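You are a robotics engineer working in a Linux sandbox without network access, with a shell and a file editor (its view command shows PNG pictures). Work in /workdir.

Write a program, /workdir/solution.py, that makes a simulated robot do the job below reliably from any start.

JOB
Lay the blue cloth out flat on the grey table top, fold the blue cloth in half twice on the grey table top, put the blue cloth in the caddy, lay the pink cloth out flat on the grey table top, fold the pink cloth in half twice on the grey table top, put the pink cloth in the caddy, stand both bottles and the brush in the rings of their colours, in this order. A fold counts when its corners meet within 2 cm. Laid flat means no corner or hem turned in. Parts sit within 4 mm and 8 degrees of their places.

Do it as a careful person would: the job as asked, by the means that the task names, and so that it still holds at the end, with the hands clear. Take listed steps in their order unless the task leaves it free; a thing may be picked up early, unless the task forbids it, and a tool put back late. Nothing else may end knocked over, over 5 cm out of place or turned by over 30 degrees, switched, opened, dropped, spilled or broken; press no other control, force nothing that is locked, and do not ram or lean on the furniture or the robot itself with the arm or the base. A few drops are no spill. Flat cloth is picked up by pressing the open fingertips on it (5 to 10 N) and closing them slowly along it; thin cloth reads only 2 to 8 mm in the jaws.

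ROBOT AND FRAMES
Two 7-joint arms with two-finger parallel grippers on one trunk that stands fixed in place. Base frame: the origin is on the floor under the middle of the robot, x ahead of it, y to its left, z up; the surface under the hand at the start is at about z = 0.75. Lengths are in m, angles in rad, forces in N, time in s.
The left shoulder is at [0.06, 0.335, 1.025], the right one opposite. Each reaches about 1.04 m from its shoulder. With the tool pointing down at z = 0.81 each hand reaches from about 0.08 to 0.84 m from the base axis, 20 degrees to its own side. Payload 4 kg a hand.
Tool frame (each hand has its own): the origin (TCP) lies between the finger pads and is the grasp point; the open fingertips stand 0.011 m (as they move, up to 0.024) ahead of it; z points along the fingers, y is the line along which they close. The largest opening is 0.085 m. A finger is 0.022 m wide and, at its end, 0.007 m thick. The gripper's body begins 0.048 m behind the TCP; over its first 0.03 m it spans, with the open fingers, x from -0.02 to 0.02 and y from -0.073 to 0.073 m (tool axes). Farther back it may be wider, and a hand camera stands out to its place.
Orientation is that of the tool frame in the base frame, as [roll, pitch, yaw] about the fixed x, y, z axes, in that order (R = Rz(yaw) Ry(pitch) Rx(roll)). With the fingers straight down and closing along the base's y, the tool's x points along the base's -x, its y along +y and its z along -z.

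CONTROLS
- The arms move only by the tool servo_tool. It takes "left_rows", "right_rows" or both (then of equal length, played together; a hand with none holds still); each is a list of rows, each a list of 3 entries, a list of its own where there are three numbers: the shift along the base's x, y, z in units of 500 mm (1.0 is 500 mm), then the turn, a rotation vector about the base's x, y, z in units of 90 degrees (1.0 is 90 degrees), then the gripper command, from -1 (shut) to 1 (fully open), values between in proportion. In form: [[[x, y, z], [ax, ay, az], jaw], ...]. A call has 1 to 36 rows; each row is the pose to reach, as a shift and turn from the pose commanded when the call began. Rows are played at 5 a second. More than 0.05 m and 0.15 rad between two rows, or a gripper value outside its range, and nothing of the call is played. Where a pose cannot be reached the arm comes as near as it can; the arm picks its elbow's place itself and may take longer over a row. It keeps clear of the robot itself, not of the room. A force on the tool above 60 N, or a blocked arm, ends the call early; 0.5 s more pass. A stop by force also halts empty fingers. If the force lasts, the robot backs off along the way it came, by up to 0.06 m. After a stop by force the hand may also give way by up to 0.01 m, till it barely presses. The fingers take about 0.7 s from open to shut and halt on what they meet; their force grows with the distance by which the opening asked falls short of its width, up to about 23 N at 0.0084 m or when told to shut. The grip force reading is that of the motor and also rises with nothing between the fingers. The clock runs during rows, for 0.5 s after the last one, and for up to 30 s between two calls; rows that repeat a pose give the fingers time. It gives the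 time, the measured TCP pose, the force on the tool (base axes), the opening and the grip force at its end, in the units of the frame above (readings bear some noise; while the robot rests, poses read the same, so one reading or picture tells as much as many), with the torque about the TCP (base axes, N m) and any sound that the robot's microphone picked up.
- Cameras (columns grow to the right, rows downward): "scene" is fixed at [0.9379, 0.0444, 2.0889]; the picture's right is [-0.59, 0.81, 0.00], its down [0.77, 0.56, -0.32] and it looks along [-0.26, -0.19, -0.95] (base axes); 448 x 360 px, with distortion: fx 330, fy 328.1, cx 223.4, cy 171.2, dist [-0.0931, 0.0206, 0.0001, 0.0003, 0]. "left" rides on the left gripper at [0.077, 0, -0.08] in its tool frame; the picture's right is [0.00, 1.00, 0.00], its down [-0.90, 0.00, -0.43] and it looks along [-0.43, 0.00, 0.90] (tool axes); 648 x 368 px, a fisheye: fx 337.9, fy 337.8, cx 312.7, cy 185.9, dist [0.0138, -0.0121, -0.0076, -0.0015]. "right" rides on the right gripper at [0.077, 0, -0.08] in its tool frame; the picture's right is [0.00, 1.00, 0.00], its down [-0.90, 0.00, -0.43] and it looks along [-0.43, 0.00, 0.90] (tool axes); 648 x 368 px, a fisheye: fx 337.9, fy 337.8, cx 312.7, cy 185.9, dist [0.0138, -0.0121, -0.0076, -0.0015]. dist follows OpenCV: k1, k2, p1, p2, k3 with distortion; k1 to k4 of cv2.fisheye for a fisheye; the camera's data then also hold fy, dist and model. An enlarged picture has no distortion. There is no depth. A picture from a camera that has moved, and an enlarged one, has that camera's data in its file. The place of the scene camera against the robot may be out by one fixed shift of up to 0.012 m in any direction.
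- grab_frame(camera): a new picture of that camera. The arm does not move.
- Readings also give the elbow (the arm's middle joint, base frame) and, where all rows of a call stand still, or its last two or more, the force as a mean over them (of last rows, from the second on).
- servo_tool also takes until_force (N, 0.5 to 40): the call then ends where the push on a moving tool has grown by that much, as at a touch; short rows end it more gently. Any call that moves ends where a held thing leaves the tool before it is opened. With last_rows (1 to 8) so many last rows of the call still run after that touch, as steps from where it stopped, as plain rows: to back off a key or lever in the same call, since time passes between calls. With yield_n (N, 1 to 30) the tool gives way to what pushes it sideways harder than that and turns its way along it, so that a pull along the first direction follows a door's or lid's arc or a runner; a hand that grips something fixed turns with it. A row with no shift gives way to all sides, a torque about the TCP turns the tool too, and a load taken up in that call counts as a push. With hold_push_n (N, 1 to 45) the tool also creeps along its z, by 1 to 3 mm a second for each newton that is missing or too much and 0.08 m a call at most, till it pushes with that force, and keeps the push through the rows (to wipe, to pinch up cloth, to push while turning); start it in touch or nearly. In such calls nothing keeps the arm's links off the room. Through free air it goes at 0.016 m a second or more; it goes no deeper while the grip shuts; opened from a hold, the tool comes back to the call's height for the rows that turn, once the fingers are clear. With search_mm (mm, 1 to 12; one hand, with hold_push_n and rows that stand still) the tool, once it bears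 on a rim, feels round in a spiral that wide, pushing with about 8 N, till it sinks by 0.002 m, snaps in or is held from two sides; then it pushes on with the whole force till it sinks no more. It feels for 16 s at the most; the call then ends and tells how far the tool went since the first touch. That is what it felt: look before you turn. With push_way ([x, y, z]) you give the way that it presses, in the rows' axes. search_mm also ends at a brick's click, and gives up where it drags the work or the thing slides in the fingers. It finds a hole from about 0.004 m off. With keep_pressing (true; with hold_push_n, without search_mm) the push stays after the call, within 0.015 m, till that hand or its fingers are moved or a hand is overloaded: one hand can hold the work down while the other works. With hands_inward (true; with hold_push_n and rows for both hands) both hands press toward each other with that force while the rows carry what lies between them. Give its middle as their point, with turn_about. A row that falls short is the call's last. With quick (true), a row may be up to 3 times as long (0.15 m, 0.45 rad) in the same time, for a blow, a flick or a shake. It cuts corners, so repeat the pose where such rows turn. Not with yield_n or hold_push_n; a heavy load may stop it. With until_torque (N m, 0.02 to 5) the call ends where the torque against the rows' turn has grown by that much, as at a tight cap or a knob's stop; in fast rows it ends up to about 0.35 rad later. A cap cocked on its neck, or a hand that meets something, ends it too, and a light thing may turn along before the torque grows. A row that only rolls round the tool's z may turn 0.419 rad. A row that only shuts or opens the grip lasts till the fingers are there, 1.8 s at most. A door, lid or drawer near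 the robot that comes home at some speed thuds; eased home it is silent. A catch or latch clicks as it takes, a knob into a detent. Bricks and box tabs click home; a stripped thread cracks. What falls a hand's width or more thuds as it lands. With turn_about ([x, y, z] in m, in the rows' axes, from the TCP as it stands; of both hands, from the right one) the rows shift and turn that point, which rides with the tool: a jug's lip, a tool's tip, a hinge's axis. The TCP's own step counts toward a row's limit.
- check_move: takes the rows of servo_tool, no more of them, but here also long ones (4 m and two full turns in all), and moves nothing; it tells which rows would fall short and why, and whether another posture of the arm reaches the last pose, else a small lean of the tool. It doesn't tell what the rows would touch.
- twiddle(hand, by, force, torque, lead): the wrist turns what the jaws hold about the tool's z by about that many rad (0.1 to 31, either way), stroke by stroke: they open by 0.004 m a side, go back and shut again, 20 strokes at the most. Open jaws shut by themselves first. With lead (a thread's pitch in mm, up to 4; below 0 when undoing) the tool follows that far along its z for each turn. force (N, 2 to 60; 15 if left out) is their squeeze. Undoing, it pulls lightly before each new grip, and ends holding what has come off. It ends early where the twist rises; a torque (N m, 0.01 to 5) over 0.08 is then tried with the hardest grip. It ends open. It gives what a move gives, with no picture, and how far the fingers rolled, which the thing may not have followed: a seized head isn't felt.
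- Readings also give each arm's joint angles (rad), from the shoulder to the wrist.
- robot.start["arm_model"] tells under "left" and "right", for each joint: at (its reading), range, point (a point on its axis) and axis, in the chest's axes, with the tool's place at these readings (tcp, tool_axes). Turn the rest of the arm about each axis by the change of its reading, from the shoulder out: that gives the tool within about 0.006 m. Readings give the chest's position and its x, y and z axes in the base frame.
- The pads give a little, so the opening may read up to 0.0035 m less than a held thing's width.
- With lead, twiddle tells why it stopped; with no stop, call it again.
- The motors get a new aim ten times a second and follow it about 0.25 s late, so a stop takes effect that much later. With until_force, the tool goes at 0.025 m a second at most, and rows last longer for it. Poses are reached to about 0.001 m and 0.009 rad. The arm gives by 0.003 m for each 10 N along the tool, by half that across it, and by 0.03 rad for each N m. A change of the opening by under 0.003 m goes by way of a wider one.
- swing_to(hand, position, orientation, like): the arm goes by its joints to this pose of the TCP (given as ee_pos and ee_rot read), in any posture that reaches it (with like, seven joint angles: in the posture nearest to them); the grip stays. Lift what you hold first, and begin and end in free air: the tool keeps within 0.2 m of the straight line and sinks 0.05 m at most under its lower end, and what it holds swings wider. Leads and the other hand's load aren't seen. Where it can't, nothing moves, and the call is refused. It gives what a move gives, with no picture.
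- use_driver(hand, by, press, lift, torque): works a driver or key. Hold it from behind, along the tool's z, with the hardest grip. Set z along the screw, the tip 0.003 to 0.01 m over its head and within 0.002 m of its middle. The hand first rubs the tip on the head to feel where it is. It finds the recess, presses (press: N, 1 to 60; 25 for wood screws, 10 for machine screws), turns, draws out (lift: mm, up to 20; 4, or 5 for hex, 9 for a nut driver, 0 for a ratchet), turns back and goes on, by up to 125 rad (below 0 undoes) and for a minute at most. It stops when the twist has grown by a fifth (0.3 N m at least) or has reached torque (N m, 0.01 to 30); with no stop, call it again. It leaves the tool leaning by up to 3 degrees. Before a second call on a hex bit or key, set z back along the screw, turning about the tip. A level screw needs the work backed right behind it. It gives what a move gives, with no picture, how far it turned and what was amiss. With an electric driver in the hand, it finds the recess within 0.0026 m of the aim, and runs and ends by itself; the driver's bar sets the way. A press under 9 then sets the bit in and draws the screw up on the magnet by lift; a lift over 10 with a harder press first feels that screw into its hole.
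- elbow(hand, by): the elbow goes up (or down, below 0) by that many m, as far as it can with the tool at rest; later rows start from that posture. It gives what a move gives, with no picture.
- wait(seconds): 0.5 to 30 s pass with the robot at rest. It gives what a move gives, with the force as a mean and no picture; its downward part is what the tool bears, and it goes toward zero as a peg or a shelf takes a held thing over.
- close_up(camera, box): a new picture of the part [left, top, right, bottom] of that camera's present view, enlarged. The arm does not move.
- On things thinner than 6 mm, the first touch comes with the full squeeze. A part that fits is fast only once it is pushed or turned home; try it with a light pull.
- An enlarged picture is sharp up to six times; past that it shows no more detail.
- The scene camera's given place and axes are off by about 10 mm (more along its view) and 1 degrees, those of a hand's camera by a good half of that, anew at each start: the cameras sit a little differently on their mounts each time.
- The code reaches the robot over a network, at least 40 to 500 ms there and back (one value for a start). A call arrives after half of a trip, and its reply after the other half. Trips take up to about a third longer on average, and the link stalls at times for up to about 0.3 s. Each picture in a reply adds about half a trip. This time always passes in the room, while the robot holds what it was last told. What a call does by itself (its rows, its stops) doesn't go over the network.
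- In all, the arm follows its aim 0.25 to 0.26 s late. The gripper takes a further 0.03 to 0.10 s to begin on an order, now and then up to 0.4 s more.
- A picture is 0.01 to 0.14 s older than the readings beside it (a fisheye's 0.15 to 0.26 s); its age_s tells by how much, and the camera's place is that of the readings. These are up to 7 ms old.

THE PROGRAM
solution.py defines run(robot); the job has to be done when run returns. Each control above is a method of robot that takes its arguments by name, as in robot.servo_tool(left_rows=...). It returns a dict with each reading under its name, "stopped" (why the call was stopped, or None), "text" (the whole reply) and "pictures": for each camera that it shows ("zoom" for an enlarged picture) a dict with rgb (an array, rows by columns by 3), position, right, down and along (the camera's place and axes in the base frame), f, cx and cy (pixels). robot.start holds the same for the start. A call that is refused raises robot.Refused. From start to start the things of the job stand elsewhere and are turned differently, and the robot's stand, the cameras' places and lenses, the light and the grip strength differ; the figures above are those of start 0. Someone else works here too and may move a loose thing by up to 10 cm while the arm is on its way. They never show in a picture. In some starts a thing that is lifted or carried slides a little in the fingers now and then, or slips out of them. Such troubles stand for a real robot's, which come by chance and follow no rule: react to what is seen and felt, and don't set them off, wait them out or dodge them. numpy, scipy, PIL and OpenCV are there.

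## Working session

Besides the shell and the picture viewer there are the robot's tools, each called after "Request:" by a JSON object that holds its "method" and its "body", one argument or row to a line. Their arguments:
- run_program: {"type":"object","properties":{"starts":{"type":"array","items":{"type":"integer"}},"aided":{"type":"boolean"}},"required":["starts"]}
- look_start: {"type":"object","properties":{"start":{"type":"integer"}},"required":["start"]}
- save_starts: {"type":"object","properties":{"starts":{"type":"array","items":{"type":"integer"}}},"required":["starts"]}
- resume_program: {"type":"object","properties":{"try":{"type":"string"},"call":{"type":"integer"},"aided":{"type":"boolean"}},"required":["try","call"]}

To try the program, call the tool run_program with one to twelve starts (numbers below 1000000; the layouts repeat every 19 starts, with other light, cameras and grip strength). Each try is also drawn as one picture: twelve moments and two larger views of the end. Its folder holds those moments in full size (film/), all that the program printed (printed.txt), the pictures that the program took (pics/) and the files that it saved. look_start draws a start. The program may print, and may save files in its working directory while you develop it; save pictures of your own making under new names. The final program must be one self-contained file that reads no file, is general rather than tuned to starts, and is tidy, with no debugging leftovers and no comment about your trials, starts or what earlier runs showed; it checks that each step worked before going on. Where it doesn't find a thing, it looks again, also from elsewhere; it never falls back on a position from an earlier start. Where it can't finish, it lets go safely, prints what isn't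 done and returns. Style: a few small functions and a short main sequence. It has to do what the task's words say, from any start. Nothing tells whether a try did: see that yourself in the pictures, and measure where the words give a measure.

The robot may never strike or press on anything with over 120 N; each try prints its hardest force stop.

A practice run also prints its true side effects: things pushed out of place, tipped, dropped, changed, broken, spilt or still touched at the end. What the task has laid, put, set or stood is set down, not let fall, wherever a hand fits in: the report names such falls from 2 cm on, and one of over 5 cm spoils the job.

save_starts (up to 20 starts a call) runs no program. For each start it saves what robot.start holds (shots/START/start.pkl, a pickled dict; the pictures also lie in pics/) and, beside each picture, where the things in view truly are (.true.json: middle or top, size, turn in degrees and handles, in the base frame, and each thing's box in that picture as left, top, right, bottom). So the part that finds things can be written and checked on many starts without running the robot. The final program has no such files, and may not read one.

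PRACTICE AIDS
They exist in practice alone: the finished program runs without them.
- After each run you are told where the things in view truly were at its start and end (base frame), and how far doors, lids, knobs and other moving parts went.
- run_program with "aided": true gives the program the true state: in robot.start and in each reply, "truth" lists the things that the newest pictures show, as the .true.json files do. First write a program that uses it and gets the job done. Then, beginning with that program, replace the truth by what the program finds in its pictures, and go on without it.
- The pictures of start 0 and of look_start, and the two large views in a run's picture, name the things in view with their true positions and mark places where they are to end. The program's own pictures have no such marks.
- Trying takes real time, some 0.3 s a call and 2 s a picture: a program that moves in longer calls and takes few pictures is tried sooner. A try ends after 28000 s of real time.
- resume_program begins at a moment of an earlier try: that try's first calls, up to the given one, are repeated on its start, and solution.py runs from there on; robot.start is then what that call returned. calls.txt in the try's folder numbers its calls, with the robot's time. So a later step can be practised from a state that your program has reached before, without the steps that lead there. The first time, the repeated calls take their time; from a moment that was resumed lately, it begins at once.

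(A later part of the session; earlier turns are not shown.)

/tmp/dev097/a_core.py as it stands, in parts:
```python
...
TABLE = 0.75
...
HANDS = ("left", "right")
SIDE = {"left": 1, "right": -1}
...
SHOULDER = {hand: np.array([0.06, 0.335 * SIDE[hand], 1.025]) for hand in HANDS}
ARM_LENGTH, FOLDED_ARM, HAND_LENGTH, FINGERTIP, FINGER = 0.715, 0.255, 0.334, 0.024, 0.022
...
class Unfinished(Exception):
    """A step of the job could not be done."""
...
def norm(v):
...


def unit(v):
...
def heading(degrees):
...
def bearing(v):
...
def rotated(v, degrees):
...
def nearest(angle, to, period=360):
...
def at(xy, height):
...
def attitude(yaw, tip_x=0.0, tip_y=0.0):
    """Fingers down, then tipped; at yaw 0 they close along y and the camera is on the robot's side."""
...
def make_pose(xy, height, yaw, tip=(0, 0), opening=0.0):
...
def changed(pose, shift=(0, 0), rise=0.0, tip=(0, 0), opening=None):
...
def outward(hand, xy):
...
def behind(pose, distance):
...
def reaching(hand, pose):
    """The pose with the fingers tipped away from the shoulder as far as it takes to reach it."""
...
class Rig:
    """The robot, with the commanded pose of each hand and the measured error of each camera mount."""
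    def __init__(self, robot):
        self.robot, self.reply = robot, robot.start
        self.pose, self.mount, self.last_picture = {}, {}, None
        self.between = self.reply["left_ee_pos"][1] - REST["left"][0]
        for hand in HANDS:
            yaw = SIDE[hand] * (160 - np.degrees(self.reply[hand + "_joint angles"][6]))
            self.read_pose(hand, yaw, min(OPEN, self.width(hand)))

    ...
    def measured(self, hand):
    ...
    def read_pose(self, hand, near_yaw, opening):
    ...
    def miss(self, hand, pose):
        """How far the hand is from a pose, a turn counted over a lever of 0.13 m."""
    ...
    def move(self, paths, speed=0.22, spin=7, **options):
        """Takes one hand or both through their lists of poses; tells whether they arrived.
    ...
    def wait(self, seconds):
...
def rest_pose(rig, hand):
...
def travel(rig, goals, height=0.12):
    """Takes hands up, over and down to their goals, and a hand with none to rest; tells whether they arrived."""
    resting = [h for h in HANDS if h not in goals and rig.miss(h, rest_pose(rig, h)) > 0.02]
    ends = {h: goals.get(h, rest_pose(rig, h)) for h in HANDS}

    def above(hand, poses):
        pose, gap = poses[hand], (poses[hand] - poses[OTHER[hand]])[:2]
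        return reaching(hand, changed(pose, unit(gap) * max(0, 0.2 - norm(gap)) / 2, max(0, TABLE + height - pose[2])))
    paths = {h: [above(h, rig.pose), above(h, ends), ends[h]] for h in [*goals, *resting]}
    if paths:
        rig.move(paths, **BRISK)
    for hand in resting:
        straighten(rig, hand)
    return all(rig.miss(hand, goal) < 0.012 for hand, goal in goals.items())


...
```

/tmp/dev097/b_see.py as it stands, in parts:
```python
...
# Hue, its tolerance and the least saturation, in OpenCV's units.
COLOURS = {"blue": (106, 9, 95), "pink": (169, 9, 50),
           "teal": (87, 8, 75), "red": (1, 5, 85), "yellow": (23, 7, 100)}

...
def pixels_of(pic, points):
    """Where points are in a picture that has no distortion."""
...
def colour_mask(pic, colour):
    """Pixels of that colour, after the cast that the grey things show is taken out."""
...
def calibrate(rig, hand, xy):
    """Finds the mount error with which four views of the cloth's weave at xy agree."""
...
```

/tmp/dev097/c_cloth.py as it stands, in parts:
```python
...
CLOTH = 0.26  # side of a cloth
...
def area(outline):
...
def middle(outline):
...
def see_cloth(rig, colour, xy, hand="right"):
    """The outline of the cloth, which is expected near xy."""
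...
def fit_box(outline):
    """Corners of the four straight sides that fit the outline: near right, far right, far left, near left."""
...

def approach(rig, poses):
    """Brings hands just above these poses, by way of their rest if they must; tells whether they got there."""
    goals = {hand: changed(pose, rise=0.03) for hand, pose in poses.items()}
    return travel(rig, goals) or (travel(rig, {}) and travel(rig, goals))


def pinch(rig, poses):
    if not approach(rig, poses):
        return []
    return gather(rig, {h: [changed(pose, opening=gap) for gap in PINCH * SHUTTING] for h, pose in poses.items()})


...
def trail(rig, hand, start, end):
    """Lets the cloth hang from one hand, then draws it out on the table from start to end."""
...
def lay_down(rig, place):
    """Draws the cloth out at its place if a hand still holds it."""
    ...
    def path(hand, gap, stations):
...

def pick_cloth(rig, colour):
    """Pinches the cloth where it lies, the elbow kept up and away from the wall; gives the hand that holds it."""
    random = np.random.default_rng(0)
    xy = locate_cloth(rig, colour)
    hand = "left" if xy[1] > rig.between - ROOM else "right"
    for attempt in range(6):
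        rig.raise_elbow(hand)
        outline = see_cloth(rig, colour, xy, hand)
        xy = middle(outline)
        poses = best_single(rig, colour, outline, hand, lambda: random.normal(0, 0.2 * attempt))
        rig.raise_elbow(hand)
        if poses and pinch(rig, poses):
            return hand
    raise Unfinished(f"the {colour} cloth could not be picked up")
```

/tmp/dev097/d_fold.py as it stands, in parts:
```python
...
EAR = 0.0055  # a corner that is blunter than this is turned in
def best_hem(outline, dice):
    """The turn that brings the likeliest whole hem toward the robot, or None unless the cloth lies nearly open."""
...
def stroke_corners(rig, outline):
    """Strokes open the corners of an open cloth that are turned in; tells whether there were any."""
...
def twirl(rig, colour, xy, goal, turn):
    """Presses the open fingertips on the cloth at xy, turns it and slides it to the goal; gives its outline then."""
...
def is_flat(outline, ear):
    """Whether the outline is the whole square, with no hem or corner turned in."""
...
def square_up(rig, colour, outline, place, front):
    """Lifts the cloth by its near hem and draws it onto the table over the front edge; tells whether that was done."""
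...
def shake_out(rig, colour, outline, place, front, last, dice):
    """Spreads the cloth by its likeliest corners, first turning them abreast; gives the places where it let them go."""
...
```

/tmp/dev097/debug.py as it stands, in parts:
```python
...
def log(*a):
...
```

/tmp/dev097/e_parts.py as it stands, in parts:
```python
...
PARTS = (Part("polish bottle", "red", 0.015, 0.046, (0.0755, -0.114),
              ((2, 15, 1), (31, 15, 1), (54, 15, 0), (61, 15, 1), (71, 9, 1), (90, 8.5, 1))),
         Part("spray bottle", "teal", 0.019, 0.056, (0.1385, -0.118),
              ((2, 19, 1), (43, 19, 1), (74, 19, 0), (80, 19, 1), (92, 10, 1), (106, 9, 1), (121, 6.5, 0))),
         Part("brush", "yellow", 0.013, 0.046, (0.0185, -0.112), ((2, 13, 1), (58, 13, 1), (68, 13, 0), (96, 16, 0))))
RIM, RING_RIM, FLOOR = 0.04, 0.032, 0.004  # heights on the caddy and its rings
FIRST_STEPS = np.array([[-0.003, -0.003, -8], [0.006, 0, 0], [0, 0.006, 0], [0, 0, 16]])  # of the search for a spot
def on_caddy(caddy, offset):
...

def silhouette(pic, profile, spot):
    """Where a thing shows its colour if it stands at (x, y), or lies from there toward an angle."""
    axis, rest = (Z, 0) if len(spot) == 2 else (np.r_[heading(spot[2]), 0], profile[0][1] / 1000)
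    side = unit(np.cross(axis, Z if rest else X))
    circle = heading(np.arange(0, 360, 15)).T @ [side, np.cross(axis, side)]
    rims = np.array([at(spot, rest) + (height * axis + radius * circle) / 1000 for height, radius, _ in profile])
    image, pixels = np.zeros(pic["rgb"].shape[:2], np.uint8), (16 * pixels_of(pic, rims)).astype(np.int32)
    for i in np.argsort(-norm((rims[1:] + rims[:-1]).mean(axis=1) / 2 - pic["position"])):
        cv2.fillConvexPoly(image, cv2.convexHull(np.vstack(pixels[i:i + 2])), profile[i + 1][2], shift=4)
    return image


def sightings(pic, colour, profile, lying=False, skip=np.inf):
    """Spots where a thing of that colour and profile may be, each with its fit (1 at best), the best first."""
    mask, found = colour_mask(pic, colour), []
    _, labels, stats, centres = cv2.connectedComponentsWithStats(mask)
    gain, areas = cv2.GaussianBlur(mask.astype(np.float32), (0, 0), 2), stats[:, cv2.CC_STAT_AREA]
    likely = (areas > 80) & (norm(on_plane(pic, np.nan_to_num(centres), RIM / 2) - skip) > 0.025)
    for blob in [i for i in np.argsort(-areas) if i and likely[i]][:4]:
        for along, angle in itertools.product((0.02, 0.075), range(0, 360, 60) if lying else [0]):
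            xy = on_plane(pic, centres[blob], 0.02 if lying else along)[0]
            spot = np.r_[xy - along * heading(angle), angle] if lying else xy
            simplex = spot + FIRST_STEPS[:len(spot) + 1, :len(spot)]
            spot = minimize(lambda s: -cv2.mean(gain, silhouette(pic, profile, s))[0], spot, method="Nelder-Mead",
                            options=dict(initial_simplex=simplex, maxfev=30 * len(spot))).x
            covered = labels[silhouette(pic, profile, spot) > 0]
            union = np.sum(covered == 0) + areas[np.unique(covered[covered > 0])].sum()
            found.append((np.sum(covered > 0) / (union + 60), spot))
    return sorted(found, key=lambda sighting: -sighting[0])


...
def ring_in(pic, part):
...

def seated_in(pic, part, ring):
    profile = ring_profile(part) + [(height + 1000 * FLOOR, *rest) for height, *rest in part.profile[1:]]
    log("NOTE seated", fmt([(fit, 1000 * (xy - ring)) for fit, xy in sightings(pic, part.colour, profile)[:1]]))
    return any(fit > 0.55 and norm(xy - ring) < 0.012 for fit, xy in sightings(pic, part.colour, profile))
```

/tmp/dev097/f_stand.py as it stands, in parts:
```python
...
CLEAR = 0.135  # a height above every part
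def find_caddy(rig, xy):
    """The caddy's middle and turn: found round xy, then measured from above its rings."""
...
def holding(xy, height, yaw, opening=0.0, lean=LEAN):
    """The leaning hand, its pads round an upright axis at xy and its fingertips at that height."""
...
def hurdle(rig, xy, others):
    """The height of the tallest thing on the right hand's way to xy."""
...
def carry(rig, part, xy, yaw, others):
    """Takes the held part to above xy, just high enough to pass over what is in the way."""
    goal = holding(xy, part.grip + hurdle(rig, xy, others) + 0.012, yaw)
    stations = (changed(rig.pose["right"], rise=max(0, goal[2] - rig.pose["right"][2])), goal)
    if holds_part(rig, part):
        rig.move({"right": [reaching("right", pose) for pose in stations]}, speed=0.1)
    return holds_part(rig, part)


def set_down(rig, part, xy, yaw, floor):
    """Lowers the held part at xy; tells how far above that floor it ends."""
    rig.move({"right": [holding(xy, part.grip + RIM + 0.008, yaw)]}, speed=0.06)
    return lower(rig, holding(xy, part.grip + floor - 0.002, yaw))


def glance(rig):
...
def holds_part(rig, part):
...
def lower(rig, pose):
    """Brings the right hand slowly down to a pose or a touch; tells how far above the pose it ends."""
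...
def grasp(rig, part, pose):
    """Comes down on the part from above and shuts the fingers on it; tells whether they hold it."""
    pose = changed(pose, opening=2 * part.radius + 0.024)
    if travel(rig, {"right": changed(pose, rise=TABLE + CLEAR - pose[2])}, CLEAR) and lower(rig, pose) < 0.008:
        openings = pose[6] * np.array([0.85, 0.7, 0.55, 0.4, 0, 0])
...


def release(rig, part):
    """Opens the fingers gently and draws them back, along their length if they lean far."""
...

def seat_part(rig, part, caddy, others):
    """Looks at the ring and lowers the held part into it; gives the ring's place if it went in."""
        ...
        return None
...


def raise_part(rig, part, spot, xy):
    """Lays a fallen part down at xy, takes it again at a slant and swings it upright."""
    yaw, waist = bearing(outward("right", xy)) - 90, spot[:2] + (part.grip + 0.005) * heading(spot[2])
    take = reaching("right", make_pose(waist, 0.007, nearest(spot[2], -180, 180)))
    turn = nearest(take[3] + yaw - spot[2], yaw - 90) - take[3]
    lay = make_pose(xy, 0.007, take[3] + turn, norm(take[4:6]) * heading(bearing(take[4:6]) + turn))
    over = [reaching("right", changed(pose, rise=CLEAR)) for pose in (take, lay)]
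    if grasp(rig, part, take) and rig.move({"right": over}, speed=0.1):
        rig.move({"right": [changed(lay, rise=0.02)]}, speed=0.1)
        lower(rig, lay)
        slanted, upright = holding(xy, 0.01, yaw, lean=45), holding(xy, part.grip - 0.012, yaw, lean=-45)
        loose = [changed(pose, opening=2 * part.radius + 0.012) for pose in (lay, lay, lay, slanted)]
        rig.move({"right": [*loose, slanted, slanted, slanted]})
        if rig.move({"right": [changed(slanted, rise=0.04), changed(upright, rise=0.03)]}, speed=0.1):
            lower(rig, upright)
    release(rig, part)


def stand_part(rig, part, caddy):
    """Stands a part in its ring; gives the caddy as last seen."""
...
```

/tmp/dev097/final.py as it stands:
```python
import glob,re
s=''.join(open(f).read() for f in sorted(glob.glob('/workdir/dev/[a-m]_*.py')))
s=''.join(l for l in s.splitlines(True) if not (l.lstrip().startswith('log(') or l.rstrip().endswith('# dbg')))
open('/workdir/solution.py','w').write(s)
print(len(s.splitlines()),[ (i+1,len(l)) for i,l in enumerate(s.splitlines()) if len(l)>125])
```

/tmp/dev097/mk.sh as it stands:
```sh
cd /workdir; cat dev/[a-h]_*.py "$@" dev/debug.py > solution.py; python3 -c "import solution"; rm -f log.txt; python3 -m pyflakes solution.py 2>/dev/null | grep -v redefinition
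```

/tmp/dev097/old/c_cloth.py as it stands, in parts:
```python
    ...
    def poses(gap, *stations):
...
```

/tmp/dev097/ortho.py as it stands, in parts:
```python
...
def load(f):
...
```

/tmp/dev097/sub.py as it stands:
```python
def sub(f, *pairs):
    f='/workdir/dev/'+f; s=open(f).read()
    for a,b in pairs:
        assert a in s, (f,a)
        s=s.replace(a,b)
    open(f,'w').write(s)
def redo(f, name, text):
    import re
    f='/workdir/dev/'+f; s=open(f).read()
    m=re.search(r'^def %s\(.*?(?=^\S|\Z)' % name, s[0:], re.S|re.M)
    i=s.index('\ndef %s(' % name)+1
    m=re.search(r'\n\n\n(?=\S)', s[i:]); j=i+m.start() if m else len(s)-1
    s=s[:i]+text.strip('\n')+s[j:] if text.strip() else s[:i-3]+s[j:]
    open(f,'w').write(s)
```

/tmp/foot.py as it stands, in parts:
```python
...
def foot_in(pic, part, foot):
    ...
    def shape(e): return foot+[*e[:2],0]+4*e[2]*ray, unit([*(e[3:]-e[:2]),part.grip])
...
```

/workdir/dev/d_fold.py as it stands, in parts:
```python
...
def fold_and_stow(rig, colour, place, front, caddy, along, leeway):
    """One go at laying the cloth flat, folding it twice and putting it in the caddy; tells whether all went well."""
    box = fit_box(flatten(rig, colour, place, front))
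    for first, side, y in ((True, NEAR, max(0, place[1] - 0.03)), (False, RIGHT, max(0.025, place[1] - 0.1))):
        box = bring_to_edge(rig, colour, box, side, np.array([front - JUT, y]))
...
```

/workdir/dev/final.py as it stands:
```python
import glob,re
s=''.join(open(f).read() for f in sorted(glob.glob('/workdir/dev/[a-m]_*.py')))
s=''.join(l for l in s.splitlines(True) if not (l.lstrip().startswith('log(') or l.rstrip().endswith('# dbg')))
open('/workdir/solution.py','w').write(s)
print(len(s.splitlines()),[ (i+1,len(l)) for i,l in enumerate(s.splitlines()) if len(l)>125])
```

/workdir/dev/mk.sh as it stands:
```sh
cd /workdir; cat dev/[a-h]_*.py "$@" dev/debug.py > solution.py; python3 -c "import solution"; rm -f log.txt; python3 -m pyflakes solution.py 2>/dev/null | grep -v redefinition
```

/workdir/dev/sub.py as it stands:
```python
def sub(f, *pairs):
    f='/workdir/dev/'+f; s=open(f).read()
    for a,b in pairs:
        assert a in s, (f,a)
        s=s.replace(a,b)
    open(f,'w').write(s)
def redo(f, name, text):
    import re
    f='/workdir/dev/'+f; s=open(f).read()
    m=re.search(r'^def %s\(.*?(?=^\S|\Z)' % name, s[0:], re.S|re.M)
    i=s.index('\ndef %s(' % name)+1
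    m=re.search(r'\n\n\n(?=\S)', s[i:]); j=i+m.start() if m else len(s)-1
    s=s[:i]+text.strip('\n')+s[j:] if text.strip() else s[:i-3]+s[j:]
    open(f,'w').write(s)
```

```bash
cd /workdir && grep -n "log(\|# dbg" dev/[a-m]_*.py | cut -c1-170; sed -n '/^def shake_out/,/^# ----/p' dev/[cd]_*.py | head -60; grep -ln "def shake_out\|def approach(" dev/*_*.py
```

```text
dev/c_cloth.py:104:    light = np.log(cv2.remap(pic["rgb"], pixels, None, cv2.INTER_LINEAR).sum(axis=2) + 10.0)
dev/c_cloth.py:119:    log("NOTE p%d" % i, *np.round(signs, 1)); global SIGNS; SIGNS = signs  # dbg
dev/d_fold.py:20:            log("NOTE front %.4f %.1f" % (edge, push))
dev/d_fold.py:131:        log("NOTE stroke", i)
dev/d_fold.py:149:    log("NOTE twirl %.0f" % turn)
dev/d_fold.py:173:    log("NOTE ears", *np.round(1000 * ears(outline)).astype(int))
dev/d_fold.py:207:        log("NOTE jut", *np.round(1000 * (goal - box[NEAR])[:, 0]).astype(int), "hid %.0f" % (1000 * hidden.mean()))
dev/d_fold.py:221:    log("NOTE square")
dev/d_fold.py:283:    KEPT[-1].update(tag="held", colour=colour, tip=rig.measured(hand)[0]); dump()  # dbg
dev/d_fold.py:288:    log("CORNER", hand, corner.tolist())
dev/d_fold.py:311:            log("HALF", h, "%.0f %.0f %.0f" % (1000 * lower_half, 1000 * (ends[h] - rig.pose[h])[:2] @ way, 1000 * spare))
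dev/d_fold.py:326:        log("NOTE jut", *np.round(1000 * (front - box[NEAR, 0])).astype(int))
dev/d_fold.py:351:    log("NOTE q %.1f %.1f" % (np.abs(sides - np.tile(size, 2)).max() / tolerance, stray / 0.015))
dev/e_parts.py:90:    log("NOTE seated", fmt([(fit, 1000 * (xy - ring)) for fit, xy in sightings(pic, part.colour, profile)[:1]]))
dev/f_stand.py:93:    log("WIDTHS", [rig.width("right")])
dev/f_stand.py:124:    log("NOTE short %.1f" % (1000 * short))
dev/f_stand.py:130:            log("NOTE search %.1f" % (1000 * short))
dev/m_main.py:28:    global COLOUR; COLOUR = colour  # dbg
dev/m_main.py:36:        log("NOTE AGAIN")
dev/m_main.py:37:        if rig.reply["time"] > 2600: break  # dbg
dev/m_main.py:56:        log("BEGIN", caddy.tolist(), place.tolist(), front)
dev/m_main.py:65:        log("NOTE STOPPED", trouble)
def shake_out(rig, colour, outline, place, front, last, dice):
    """Spreads the cloth by its likeliest corners, first turning them abreast; gives the places where it let them go."""
    pairs = likely_pairs(outline, last, dice)
    if pairs and not pair_poses(rig, outline, pairs[0]):
        turn = nearest(90 - bearing(pairs[0][0] - pairs[0][1]), 0, 180)
        expected = place + [0.02, 0] + [rotated(tip - middle(outline), turn) for tip in pairs[0]]
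        outline = twirl(rig, colour, middle(outline), place + [0.02, 0], turn)
        pairs = sorted(likely_pairs(outline, [], dice), key=lambda pair: norm(pair - expected).sum())
    feasible = filter(None, (pair_poses(rig, outline, pair) for pair in pairs))
    poses = next(feasible, None) or best_single(rig, colour, outline, "left", dice)
    if poses and len(pinch(rig, poses)) == 2:
        spread(rig, place, front)
        if not holders(rig):
            return np.array([rig.pose[h][:2] - [0.075, 0] for h in HANDS])
    return []


def flatten(rig, colour, place, front):
    """Spreads the cloth by ever better corners, and at last by a hem, till it lies flat; gives its outline."""
    def dice():
        return random.normal(0, min(0.3, 0.04 * attempt))

    random, last, hems, squared, near_misses = np.random.default_rng(int(rig.reply["time"])), [], 0, False, 0
    for attempt in range(25):
        outline = see_cloth(rig, colour, place)
        if stroke_corners(rig, outline):
            outline = see_cloth(rig, colour, place)
        if squared and is_flat(outline, EAR + 0.0007 * near_misses):
            return outline
        turn, near_misses = best_hem(outline, dice) if hems < 4 else None, near_misses + squared
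        if turn is None:
            last, hems, squared = shake_out(rig, colour, outline, place, front, last, dice), 0, False
        else:
            if abs(turn) > 25:
                outline = twirl(rig, colour, middle(outline), place + [0.02, 0], turn)
            last, hems, squared = [], hems + 1, square_up(rig, colour, outline, place, front)
        lay_down(rig, place)
    raise Unfinished(f"the {colour} cloth does not lie flat")


# ---------------------------------------------------------------- folding and stowing
dev/c_cloth.py
dev/d_fold.py
```

```bash
cd /workdir/dev && python3 - <<'E'
from sub import *
sub('a_core.py',
('''    for hand in resting:
        straighten(rig, hand)
''','''    for hand in resting:
        if has_wandered(rig, hand):
            straighten(rig, hand)
'''))
redo('a_core.py','straighten','''
def has_wandered(rig, hand):
    """Whether a resting arm has lost its plain posture."""
    joints, most = rig.reply[hand + "_joint angles"], 1.4 if hand == "left" else 0.7
    return rig.miss(hand, rest_pose(rig, hand)) > 0.02 or joints[1] < 0.1 or not -0.6 < joints[2] < most


def straighten(rig, hand):
    """Swings a resting arm back to its plain posture."""
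    pose = rest_pose(rig, hand)
    with suppress(rig.robot.Refused):
        rig.reply = rig.robot.swing_to(hand=hand, position=behind(pose, FINGERTIP).tolist(),
                                       orientation=attitude(*pose[3:6]).as_euler("xyz").tolist(),
                                       like=[0.3, 0.4, 0.1, 1.4, 0, 1.35, float(np.radians(160 - abs(pose[3])))])
    rig.read_pose(hand, pose[3], rig.pose[hand][6])
''')
redo('c_cloth.py','approach','''
def approach(rig, poses):
    """Brings hands just above these poses, by way of their rest if they must; tells whether they got there."""
    goals = {hand: changed(pose, rise=0.03) for hand, pose in poses.items()}
    if travel(rig, goals):
        return True
    travel(rig, {})
    for hand in HANDS:
        straighten(rig, hand)
    return travel(rig, goals)
''')
sub('c_cloth.py',('def pick_cloth(rig, colour):','def pick_cloth(rig, colour, chance=0.0):'),
('np.random.default_rng(0)','np.random.default_rng(int(rig.reply["time"]))'),
('random.normal(0, 0.2 * attempt)','random.normal(0, chance + 0.2 * attempt)'))
sub('d_fold.py',('rig.pose[h][:2] - [0.075, 0] for','rig.pose[h][:2] + [-0.022, 0.015 * SIDE[h]] for'),
('''    box = fit_box(flatten(rig, colour, place, front))
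''','''    box = flatten(rig, colour, place, front)
    if box is None:
        return False
'''))
redo('d_fold.py','flatten','''
def flatten(rig, colour, place, front):
    """Spreads the cloth by ever better corners, and at last by a hem; gives its box once it lies flat, or None.

    If it opens no farther, it is hung from one hand, to fall anew."""
    def dice():
        return random.normal(0, min(0.3, 0.04 * attempt))

    random = np.random.default_rng(int(rig.reply["time"]))
    last, areas, hems, squared, near_misses = [], [], 0, False, 0
    for attempt in range(22):
        outline = see_cloth(rig, colour, place)
        if stroke_corners(rig, outline):
            outline = see_cloth(rig, colour, place)
        if squared and is_flat(outline, EAR + 0.0007 * near_misses):
            return fit_box(outline)
        turn, near_misses = best_hem(outline, dice) if hems < 4 else None, near_misses + squared
        areas.append(area(outline) / CLOTH ** 2)
        if turn is not None:
            if abs(turn) > 25:
                outline = twirl(rig, colour, middle(outline), place + [0.02, 0], turn)
            last, areas, hems, squared = [], [], hems + 1, square_up(rig, colour, outline, place, front)
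        elif len(areas) < 4 or np.ptp(areas[-4:]) > 0.06:
            last, hems, squared = shake_out(rig, colour, outline, place, front, last, dice), 0, False
        else:
            log("NOTE stuck")
            last, areas = [], []
            pick_cloth(rig, colour, 0.2)
        lay_down(rig, place)
    return None
''')
sub('b_see.py',('"pink": (169, 9, 50),\n','"pink": (169, 9, 50), "pale teal": (87, 10, 42),\n'))
sub('e_parts.py',('''(0.0185, -0.112), ((2, 13, 1), (58, 13, 1), (68, 13, 0), (96, 16, 0))))''','''(0.0185, -0.112),
              ((2, 12.2, 1), (57, 12.2, 1), (58, 13, 0), (68, 13, 0), (96, 16, 0))))'''),
('silhouette(pic, profile, s))[0]','silhouette_at(pic, profile, s))[0]'),('labels[silhouette(','labels[silhouette_at('),
('''def seated_in(''','''def foot_in(pic, part, foot):
    """Where the foot of the held part is, which may have slid or tipped from where it is expected."""
    def placed(error):
        return foot + [*error[:2], 0] + 4 * error[2] * sight, unit([*(error[3:] - error[:2]), part.grip])

    mask, sight = colour_mask(pic, part.colour.replace("teal", "pale teal")), unit(foot - pic["position"])
    gain = cv2.GaussianBlur(mask - np.float32(0.5), (0, 0), 2)
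    gain[int(pixels_of(pic, foot + part.grip * Z)[1]):] = 0
    fits = [minimize(lambda error: -gain[silhouette(pic, part.profile, *placed(error)) > 0].sum(), np.zeros(5),
                     method="Nelder-Mead", options=dict(initial_simplex=simplex, maxfev=400, xatol=1e-6))
            for simplex in 0.002 * np.eye(6, 5) + np.outer((0, 0.004, 0.008), (0, 0, 1, 0, 0))[:, None]]
    best = min(fits, key=lambda fit: fit.fun)
    return placed(best.x)[0] if best.fun < -500 else foot


def seated_in('''))
redo('e_parts.py','silhouette','''
def silhouette(pic, profile, foot, axis):
    """Where in the picture a round thing shows its colour."""
    side = unit(np.cross(axis, X if axis[2] else Z))
    circle = heading(np.arange(0, 360, 15)).T @ [side, np.cross(axis, side)]
    rims = np.array([foot + (height * axis + radius * circle) / 1000 for height, radius, _ in profile])
    image, pixels = np.zeros(pic["rgb"].shape[:2], np.uint8), (16 * pixels_of(pic, rims)).astype(np.int32)
    for i in np.argsort(-norm((rims[1:] + rims[:-1]).mean(axis=1) / 2 - pic["position"])):
        cv2.fillConvexPoly(image, cv2.convexHull(np.vstack(pixels[i:i + 2])), profile[i + 1][2], shift=4)
    return image


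def silhouette_at(pic, profile, spot):
    """The silhouette of a thing that stands at (x, y), or lies from there toward an angle."""
    if len(spot) == 2:
        return silhouette(pic, profile, at(spot, 0), Z)
    return silhouette(pic, profile, at(spot, profile[0][1] / 1000), np.r_[heading(spot[2]), 0])
''')
sub('a_core.py',('''        self.between =''','''        self.slip = 0.0  # how far the held part has slid down
        self.between ='''))
sub('f_stand.py',('part.grip + hurdle(rig','part.grip + rig.slip + hurdle(rig'),
('''    pose = changed(pose, opening=2 * part.radius + 0.024)
''','''    pose, rig.slip = changed(pose, opening=2 * part.radius + 0.024), 0.0
'''))
redo('f_stand.py','set_down','''
def set_down(rig, part, xy, yaw, floor):
    """Lowers the held part at xy; tells how far above that floor it ends."""
    rig.move({"right": [holding(xy, part.grip + rig.slip + RIM + 0.008, yaw)]}, speed=0.06)
    return lower(rig, holding(xy, part.grip + floor - 0.002, yaw)) - rig.slip
''')
redo('f_stand.py','seat_part','''
def insert(rig, part, xy, yaw):
    """Lowers the held part into a ring at xy, feeling round if it meets the rim; tells whether it went in."""
    short = set_down(rig, part, xy, yaw, FLOOR)
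    log("NOTE short %.1f" % (1000 * short))
    if short > 0.012 and holds_part(rig, part):
        rig.move({"right": [rig.pose["right"]] * 3}, hold_push_n=6, search_mm=5, push_way=[0, 0, -1])
        pose = rig.pose["right"]
        short = lower(rig, changed(pose, rise=TABLE + part.grip + FLOOR - 0.002 - pose[2])) - rig.slip
        log("NOTE search %.1f" % (1000 * short))
    rig.slip += max(0, short)
    return short < 0.012 and holds_part(rig, part)


def seat_part(rig, part, caddy, others):
    """Looks at the ring and the held part's foot, and brings them together; gives the ring's place if it went in."""
    yaw = nearest(caddy[2], -180, 180)
    lookouts = [on_caddy(caddy, xy) for xy in np.add(part.ring, ((-0.025, -0.06), (-0.1, -0.06), (0.02, -0.07)))]
    for xy in sorted(lookouts, key=lambda xy: hurdle(rig, xy, others)):
        if not carry(rig, part, xy, yaw, others):
            break
        pic, tip = glance(rig), rig.measured("right")[0]
        ring, foot = ring_in(pic, part), foot_in(pic, part, np.r_[xy, tip[2] - part.grip])
        rig.slip = max(0, tip[2] - part.grip - foot[2])
        log("NOTE foot", np.round(1000 * (foot - np.r_[xy, tip[2] - part.grip]), 1))
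        if ring is not None and carry(rig, part, ring + xy - foot[:2], yaw, others):
            rig.wait(0.5)
            amiss = (foot + rig.measured("right")[0] - tip)[:2] - ring
            log("NOTE amiss", np.round(1000 * amiss, 1))
            if insert(rig, part, ring + xy - foot[:2] - amiss, yaw):
                return ring
    return None
''')
redo('f_stand.py','raise_part','''
def raise_part(rig, part, spot, xy):
    """Lays a fallen part down at xy, takes it again at a slant and swings it upright."""
    yaw, waist = bearing(outward("right", xy)) - 90, spot[:2] + (part.grip + 0.005) * heading(spot[2])
    take = reaching("right", make_pose(waist, 0.007, nearest(spot[2], bearing(outward("right", waist)) - 160)))
    lay = make_pose(xy, 0.007, yaw, rotated(take[4:6], yaw - take[3]))
    over = [reaching("right", changed(pose, rise=CLEAR)) for pose in (take, lay)]
    if grasp(rig, part, take) and rig.move({"right": [*over, changed(lay, rise=0.02)]}, speed=0.1):
        lower(rig, lay)
        slanted, upright = holding(xy, 0.01, yaw, lean=45), holding(xy, part.grip - 0.012, yaw, lean=-45)
        loose = [changed(pose, opening=2 * part.radius + 0.012) for pose in (lay, lay, lay, slanted)]
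        rig.move({"right": [*loose, slanted, slanted, slanted]})
        if rig.move({"right": [changed(slanted, rise=0.04), changed(upright, rise=0.03)]}, speed=0.1):
            lower(rig, upright)
    release(rig, part)
''')
E
cd /workdir; python3 dev/final.py; python3 dev/undef.py; cat > /tmp/f4.py <<'E'
import sys,pickle,time; sys.path.insert(0,'/workdir')
from solution import *
import solution as S
D={**pickle.load(open('/tmp/gl_114.pkl','rb')),**pickle.load(open('/tmp/gl_117.pkl','rb'))}
R=[];m0=S.minimize;F=[]
def mm(*a,**k):
    r=m0(*a,**k);F.append(int(r.fun));return r
S.minimize=mm
for s,L in sorted(D.items()):
    for q in L:
        h=q['tip'][2]-TABLE
        if 0.125<h<0.14: continue
        part=max(PARTS,key=lambda p:colour_mask(q,p.colour)[440:560,300:350].sum()); f=at(q['ax'],h-part.grip)
        R.append((part.colour,s,str(((foot_in(q,part,f)-f)*1000).round(1)),F[-3:]))
for r in sorted(R): print(*r)
E
python3 /tmp/f4.py
```

```text
1357 []
unused globals {'run'}
red 114 [-3.2  1.4 -8.3] [-1688, -1653, -1605]
red 115 [-2.7  0.7 -7.7] [-1723, -1699, -1689]
red 116 [0.2 0.9 1. ] [-2599, -2589, -2512]
red 117 [-0.5  0.8 -1.8] [-2073, -2052, -1994]
red 119 [-0.9 -0.9  2.5] [-2338, -2344, -2130]
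red 120 [0.9 1.6 2.9] [-2283, -2243, -2272]
red 121 [-3.4  1.  -8.4] [-1887, -1842, -1802]
red 125 [ 0.1  0.2 -0.8] [-2292, -2259, -2198]
red 129 [-2.4 -0.1 -8.5] [-1829, -1798, -1734]
red 130 [-1.  -0.3 -6.1] [-1916, -1892, -1838]
teal 114 [-2.   0.9 -1.9] [-3033, -3017, -3041]
teal 115 [-3.2  0.8 -9.7] [-2701, -2650, -2561]
teal 116 [-0.8  0.9 -1.5] [-4074, -4050, -4077]
teal 117 [-1.1  1.2 -0.5] [-3082, -3093, -3091]
teal 119 [-2.5 -0.6 -0.8] [-3662, -3673, -3674]
teal 120 [-0.3  1.8  2.8] [-3452, -3389, -3426]
teal 121 [0.2 0.5 0.1] [-4103, -4100, -4079]
teal 122 [ -4.1   0.8 -11.5] [-2896, -2870, -2740]
teal 125 [-1.4  0.1 -1.3] [-3115, -3132, -3133]
teal 129 [2.  0.5 1.3] [-3821, -3798, -3830]
teal 130 [ 0.7 -0.6  2.3] [-3549, -3527, -3552]
yellow 114 [-1.3 -0.6 -3.7] [-1455, -1457, -1458]
yellow 115 [-3.   0.2 -8.4] [-1365, -1346, -1277]
yellow 116 [ 4.4  3.3 -4.9] [-713, -792, -872]
yellow 117 [2.3 2.6 2.8] [-1331, -1338, -1333]
yellow 119 [-1.2 -1.7 -0.3] [-1930, -1946, -1944]
yellow 120 [0.7 2.5 3.7] [-1280, -1274, -1275]
yellow 121 [-1.   1.8 -1.5] [-1237, -1231, -1226]
yellow 122 [-1.7  1.  -4.4] [-1520, -1499, -1522]
yellow 125 [-0.1 -0.5 -3.9] [-1183, -1180, -1183]
yellow 129 [ 0.1 -1.3 -5. ] [-1236, -1236, -1236]
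yellow 130 [-0.5 -1.3 -7.4] [-887, -882, -862]
```

```bash
cd /workdir/dev && python3 - <<'E'
from sub import *
redo('e_parts.py','foot_in','''
def foot_in(pic, part, foot):
    """Where the foot of the held part is, which may have slid or tipped from where it is expected."""
    def fitted(slip):
        def misfit(error):
            axis = unit([*error[2:], part.grip])
            return -gain[silhouette(pic, part.profile, foot + [*error[:2], -slip], axis) > 0].sum()
        steps = dict(initial_simplex=0.003 * np.eye(5, 4), maxfev=200)
        fit = minimize(misfit, np.zeros(4), method="Nelder-Mead", options=steps)
        return -fit.fun * (0.93 if slip else 1), foot + [*fit.x[:2], -slip]

    mask = colour_mask(pic, part.colour.replace("teal", "pale teal"))
    gain = cv2.GaussianBlur(mask - np.float32(0.5), (0, 0), 2)
    gain[int(pixels_of(pic, foot + part.grip * Z)[1]):] = 0
    return max([(400, foot), *map(fitted, np.arange(0, 0.045, 0.007))], key=lambda fit: fit[0])[1]
''')
E
cd /workdir; python3 dev/final.py; sed -i 's/F\[-3:\]/F[-7:]/' /tmp/f4.py; time python3 /tmp/f4.py
```

```text
1358 []
red 114 [-1.8  1.5  0. ] [-1688, -1688, -244, -746, -780, -663, -527]
red 115 [-1.7  0.6  0. ] [-1729, -1721, -1699, -448, -889, -559, -594]
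red 116 [-0.2  1.   0. ] [-2600, -2569, -2532, -1012, -1047, -1033, -1028]
red 117 [-0.3  0.9  0. ] [-2080, -2058, -2030, -762, -791, -805, -799]
red 119 [-1.4 -0.7  0. ] [-2340, -2317, -2269, -525, -619, -675, -709]
red 120 [0.3 1.5 0. ] [-2274, -2242, -2196, -2147, -1094, -2019, -1970]
red 121 [-2.2  0.6  0. ] [-1893, -1883, -553, -654, -694, -750, -766]
red 125 [ 0.3 -0.   0. ] [-2295, -2276, -2236, -2180, -1139, -1122, -1639]
red 129 [-0.9 -0.1  0. ] [-1842, -1831, -1812, -630, -666, -698, -697]
red 130 [-0.4 -0.3  0. ] [-1935, -1914, -1895, -1861, -1066, -1564, -1737]
teal 114 [-1.8  0.8  0. ] [-3038, -3028, -2972, -2899, -2825, -2746, -2665]
teal 115 [-2.4  0.4  0. ] [-2744, -2726, -2673, -2614, -2550, -2481, -2408]
teal 116 [-0.6  0.9  0. ] [-4074, -4050, -3954, -3852, -3731, -3615, -3496]
teal 117 [-0.8  1.   0. ] [-3094, -3056, -2993, -2921, -2847, -2767, -2686]
teal 119 [-2.4 -0.6  0. ] [-3674, -3651, -3575, -3473, -3347, -3253, -3142]
teal 120 [-0.6  1.5  0. ] [-3448, -3394, -3312, -3199, -3122, -3032, -2921]
teal 121 [0.2 0.6 0. ] [-4105, -4081, -3997, -3895, -3780, -3652, -3538]
teal 122 [-2.5  0.4  0. ] [-2947, -2930, -2877, -2801, -2720, -2644, -2575]
teal 125 [-1.1  0.4  0. ] [-3127, -3122, -3068, -2994, -2914, -2833, -2749]
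teal 129 [1.7 0.6 0. ] [-3825, -3784, -3713, -3618, -3519, -3411, -3307]
teal 130 [ 0.6 -0.4  0. ] [-3549, -3512, -3444, -3354, -3259, -3161, -3068]
yellow 114 [-0.7 -0.5  0. ] [-1455, -1452, -1427, -1390, -1346, -1301, -1252]
yellow 115 [-1.7  0.2  0. ] [-1364, -1366, -1350, -1319, -1283, -1245, -1206]
yellow 116 [  0.3   3.9 -35. ] [-850, -903, -945, -983, -1004, -1013, -1007]
yellow 117 [1.9 2.7 0. ] [-1343, -1328, -1293, -1261, -1217, -1174, -1136]
yellow 119 [-1.2 -1.8  0. ] [-1946, -1932, -1889, -1827, -1760, -1697, -1212]
yellow 120 [0.  2.7 0. ] [-1282, -1271, -1244, -1211, -1173, -1139, -1096]
yellow 121 [-0.9  1.7  0. ] [-1235, -1232, -1213, -1183, -1146, -1111, -1073]
yellow 122 [-1.3  1.   0. ] [-1519, -1518, -1496, -1454, -1410, -1366, -908]
yellow 125 [ 0.8 -0.5  0. ] [-1179, -1185, -1174, -1150, -1125, -1099, -1072]
yellow 129 [ 1.1 -1.3  0. ] [-1233, -1233, -1216, -1187, -1152, -1115, -1081]
yellow 130 [ 0.4 -1.5  0. ] [-882, -887, -883, -873, -854, -837, -814]
real	0m11.091s
user	0m11.196s
sys	0m0.271s
```

```bash
cd /workdir/dev && python3 - <<'E'
from sub import *
sub('e_parts.py',('0.93 if slip','0.985 if slip'))
E
cat > x_parts.py <<'E'
def run(robot):
    global COLOUR; COLOUR = "blue"
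    rig = Rig(robot)
    caddy = find_caddy(rig, SHOULDER["right"][:2] + [0.55, 0])
    rig.between = max(-0.03, caddy[1] + 0.29)
    place = np.array([max(0.5, caddy[0] - 0.057), rig.between])
    pick_cloth(rig, "blue"); lay_down(rig, place)
    calibrate(rig, "right", middle(see_cloth(rig, "blue", place)))
    caddy, spots = survey(rig, PARTS[0], caddy)
    k = int(abs(caddy[0] * 1e6)) % 8
    if k < 3:
        pick_cloth(rig, "blue"); trail(rig, "left", caddy[:2] + [0.1, 0.55], caddy[:2] + [-0.05, 0.55])
        part = PARTS[k]; xy = spots[part]; log("NOTE knock", part.name)
        way = max((heading(a) for a in range(-150, 40, 15)), key=lambda w: min(norm(s - xy - d * w) for p, s in spots.items() if p != part for d in (-0.04, 0.05, 0.12)))
        travel(rig, {"right": holding(xy - 0.035 * way, 0.075, -180)}, 0.15)
        rig.move({"right": [holding(xy + 0.02 * way, 0.075, -180), reaching("right", holding(xy + 0.02 * way, 0.15, -180))]}, speed=0.04)
    for part in PARTS:
        caddy = stand_part(rig, part, caddy)
    travel(rig, {})
_survey = survey
def survey(rig, part, caddy):
    if rig.reply["time"] > 380: raise Unfinished("time")
    return _survey(rig, part, caddy)
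E
cd /workdir; sh dev/mk.sh dev/x_parts.py
```

```text
(no output)
```

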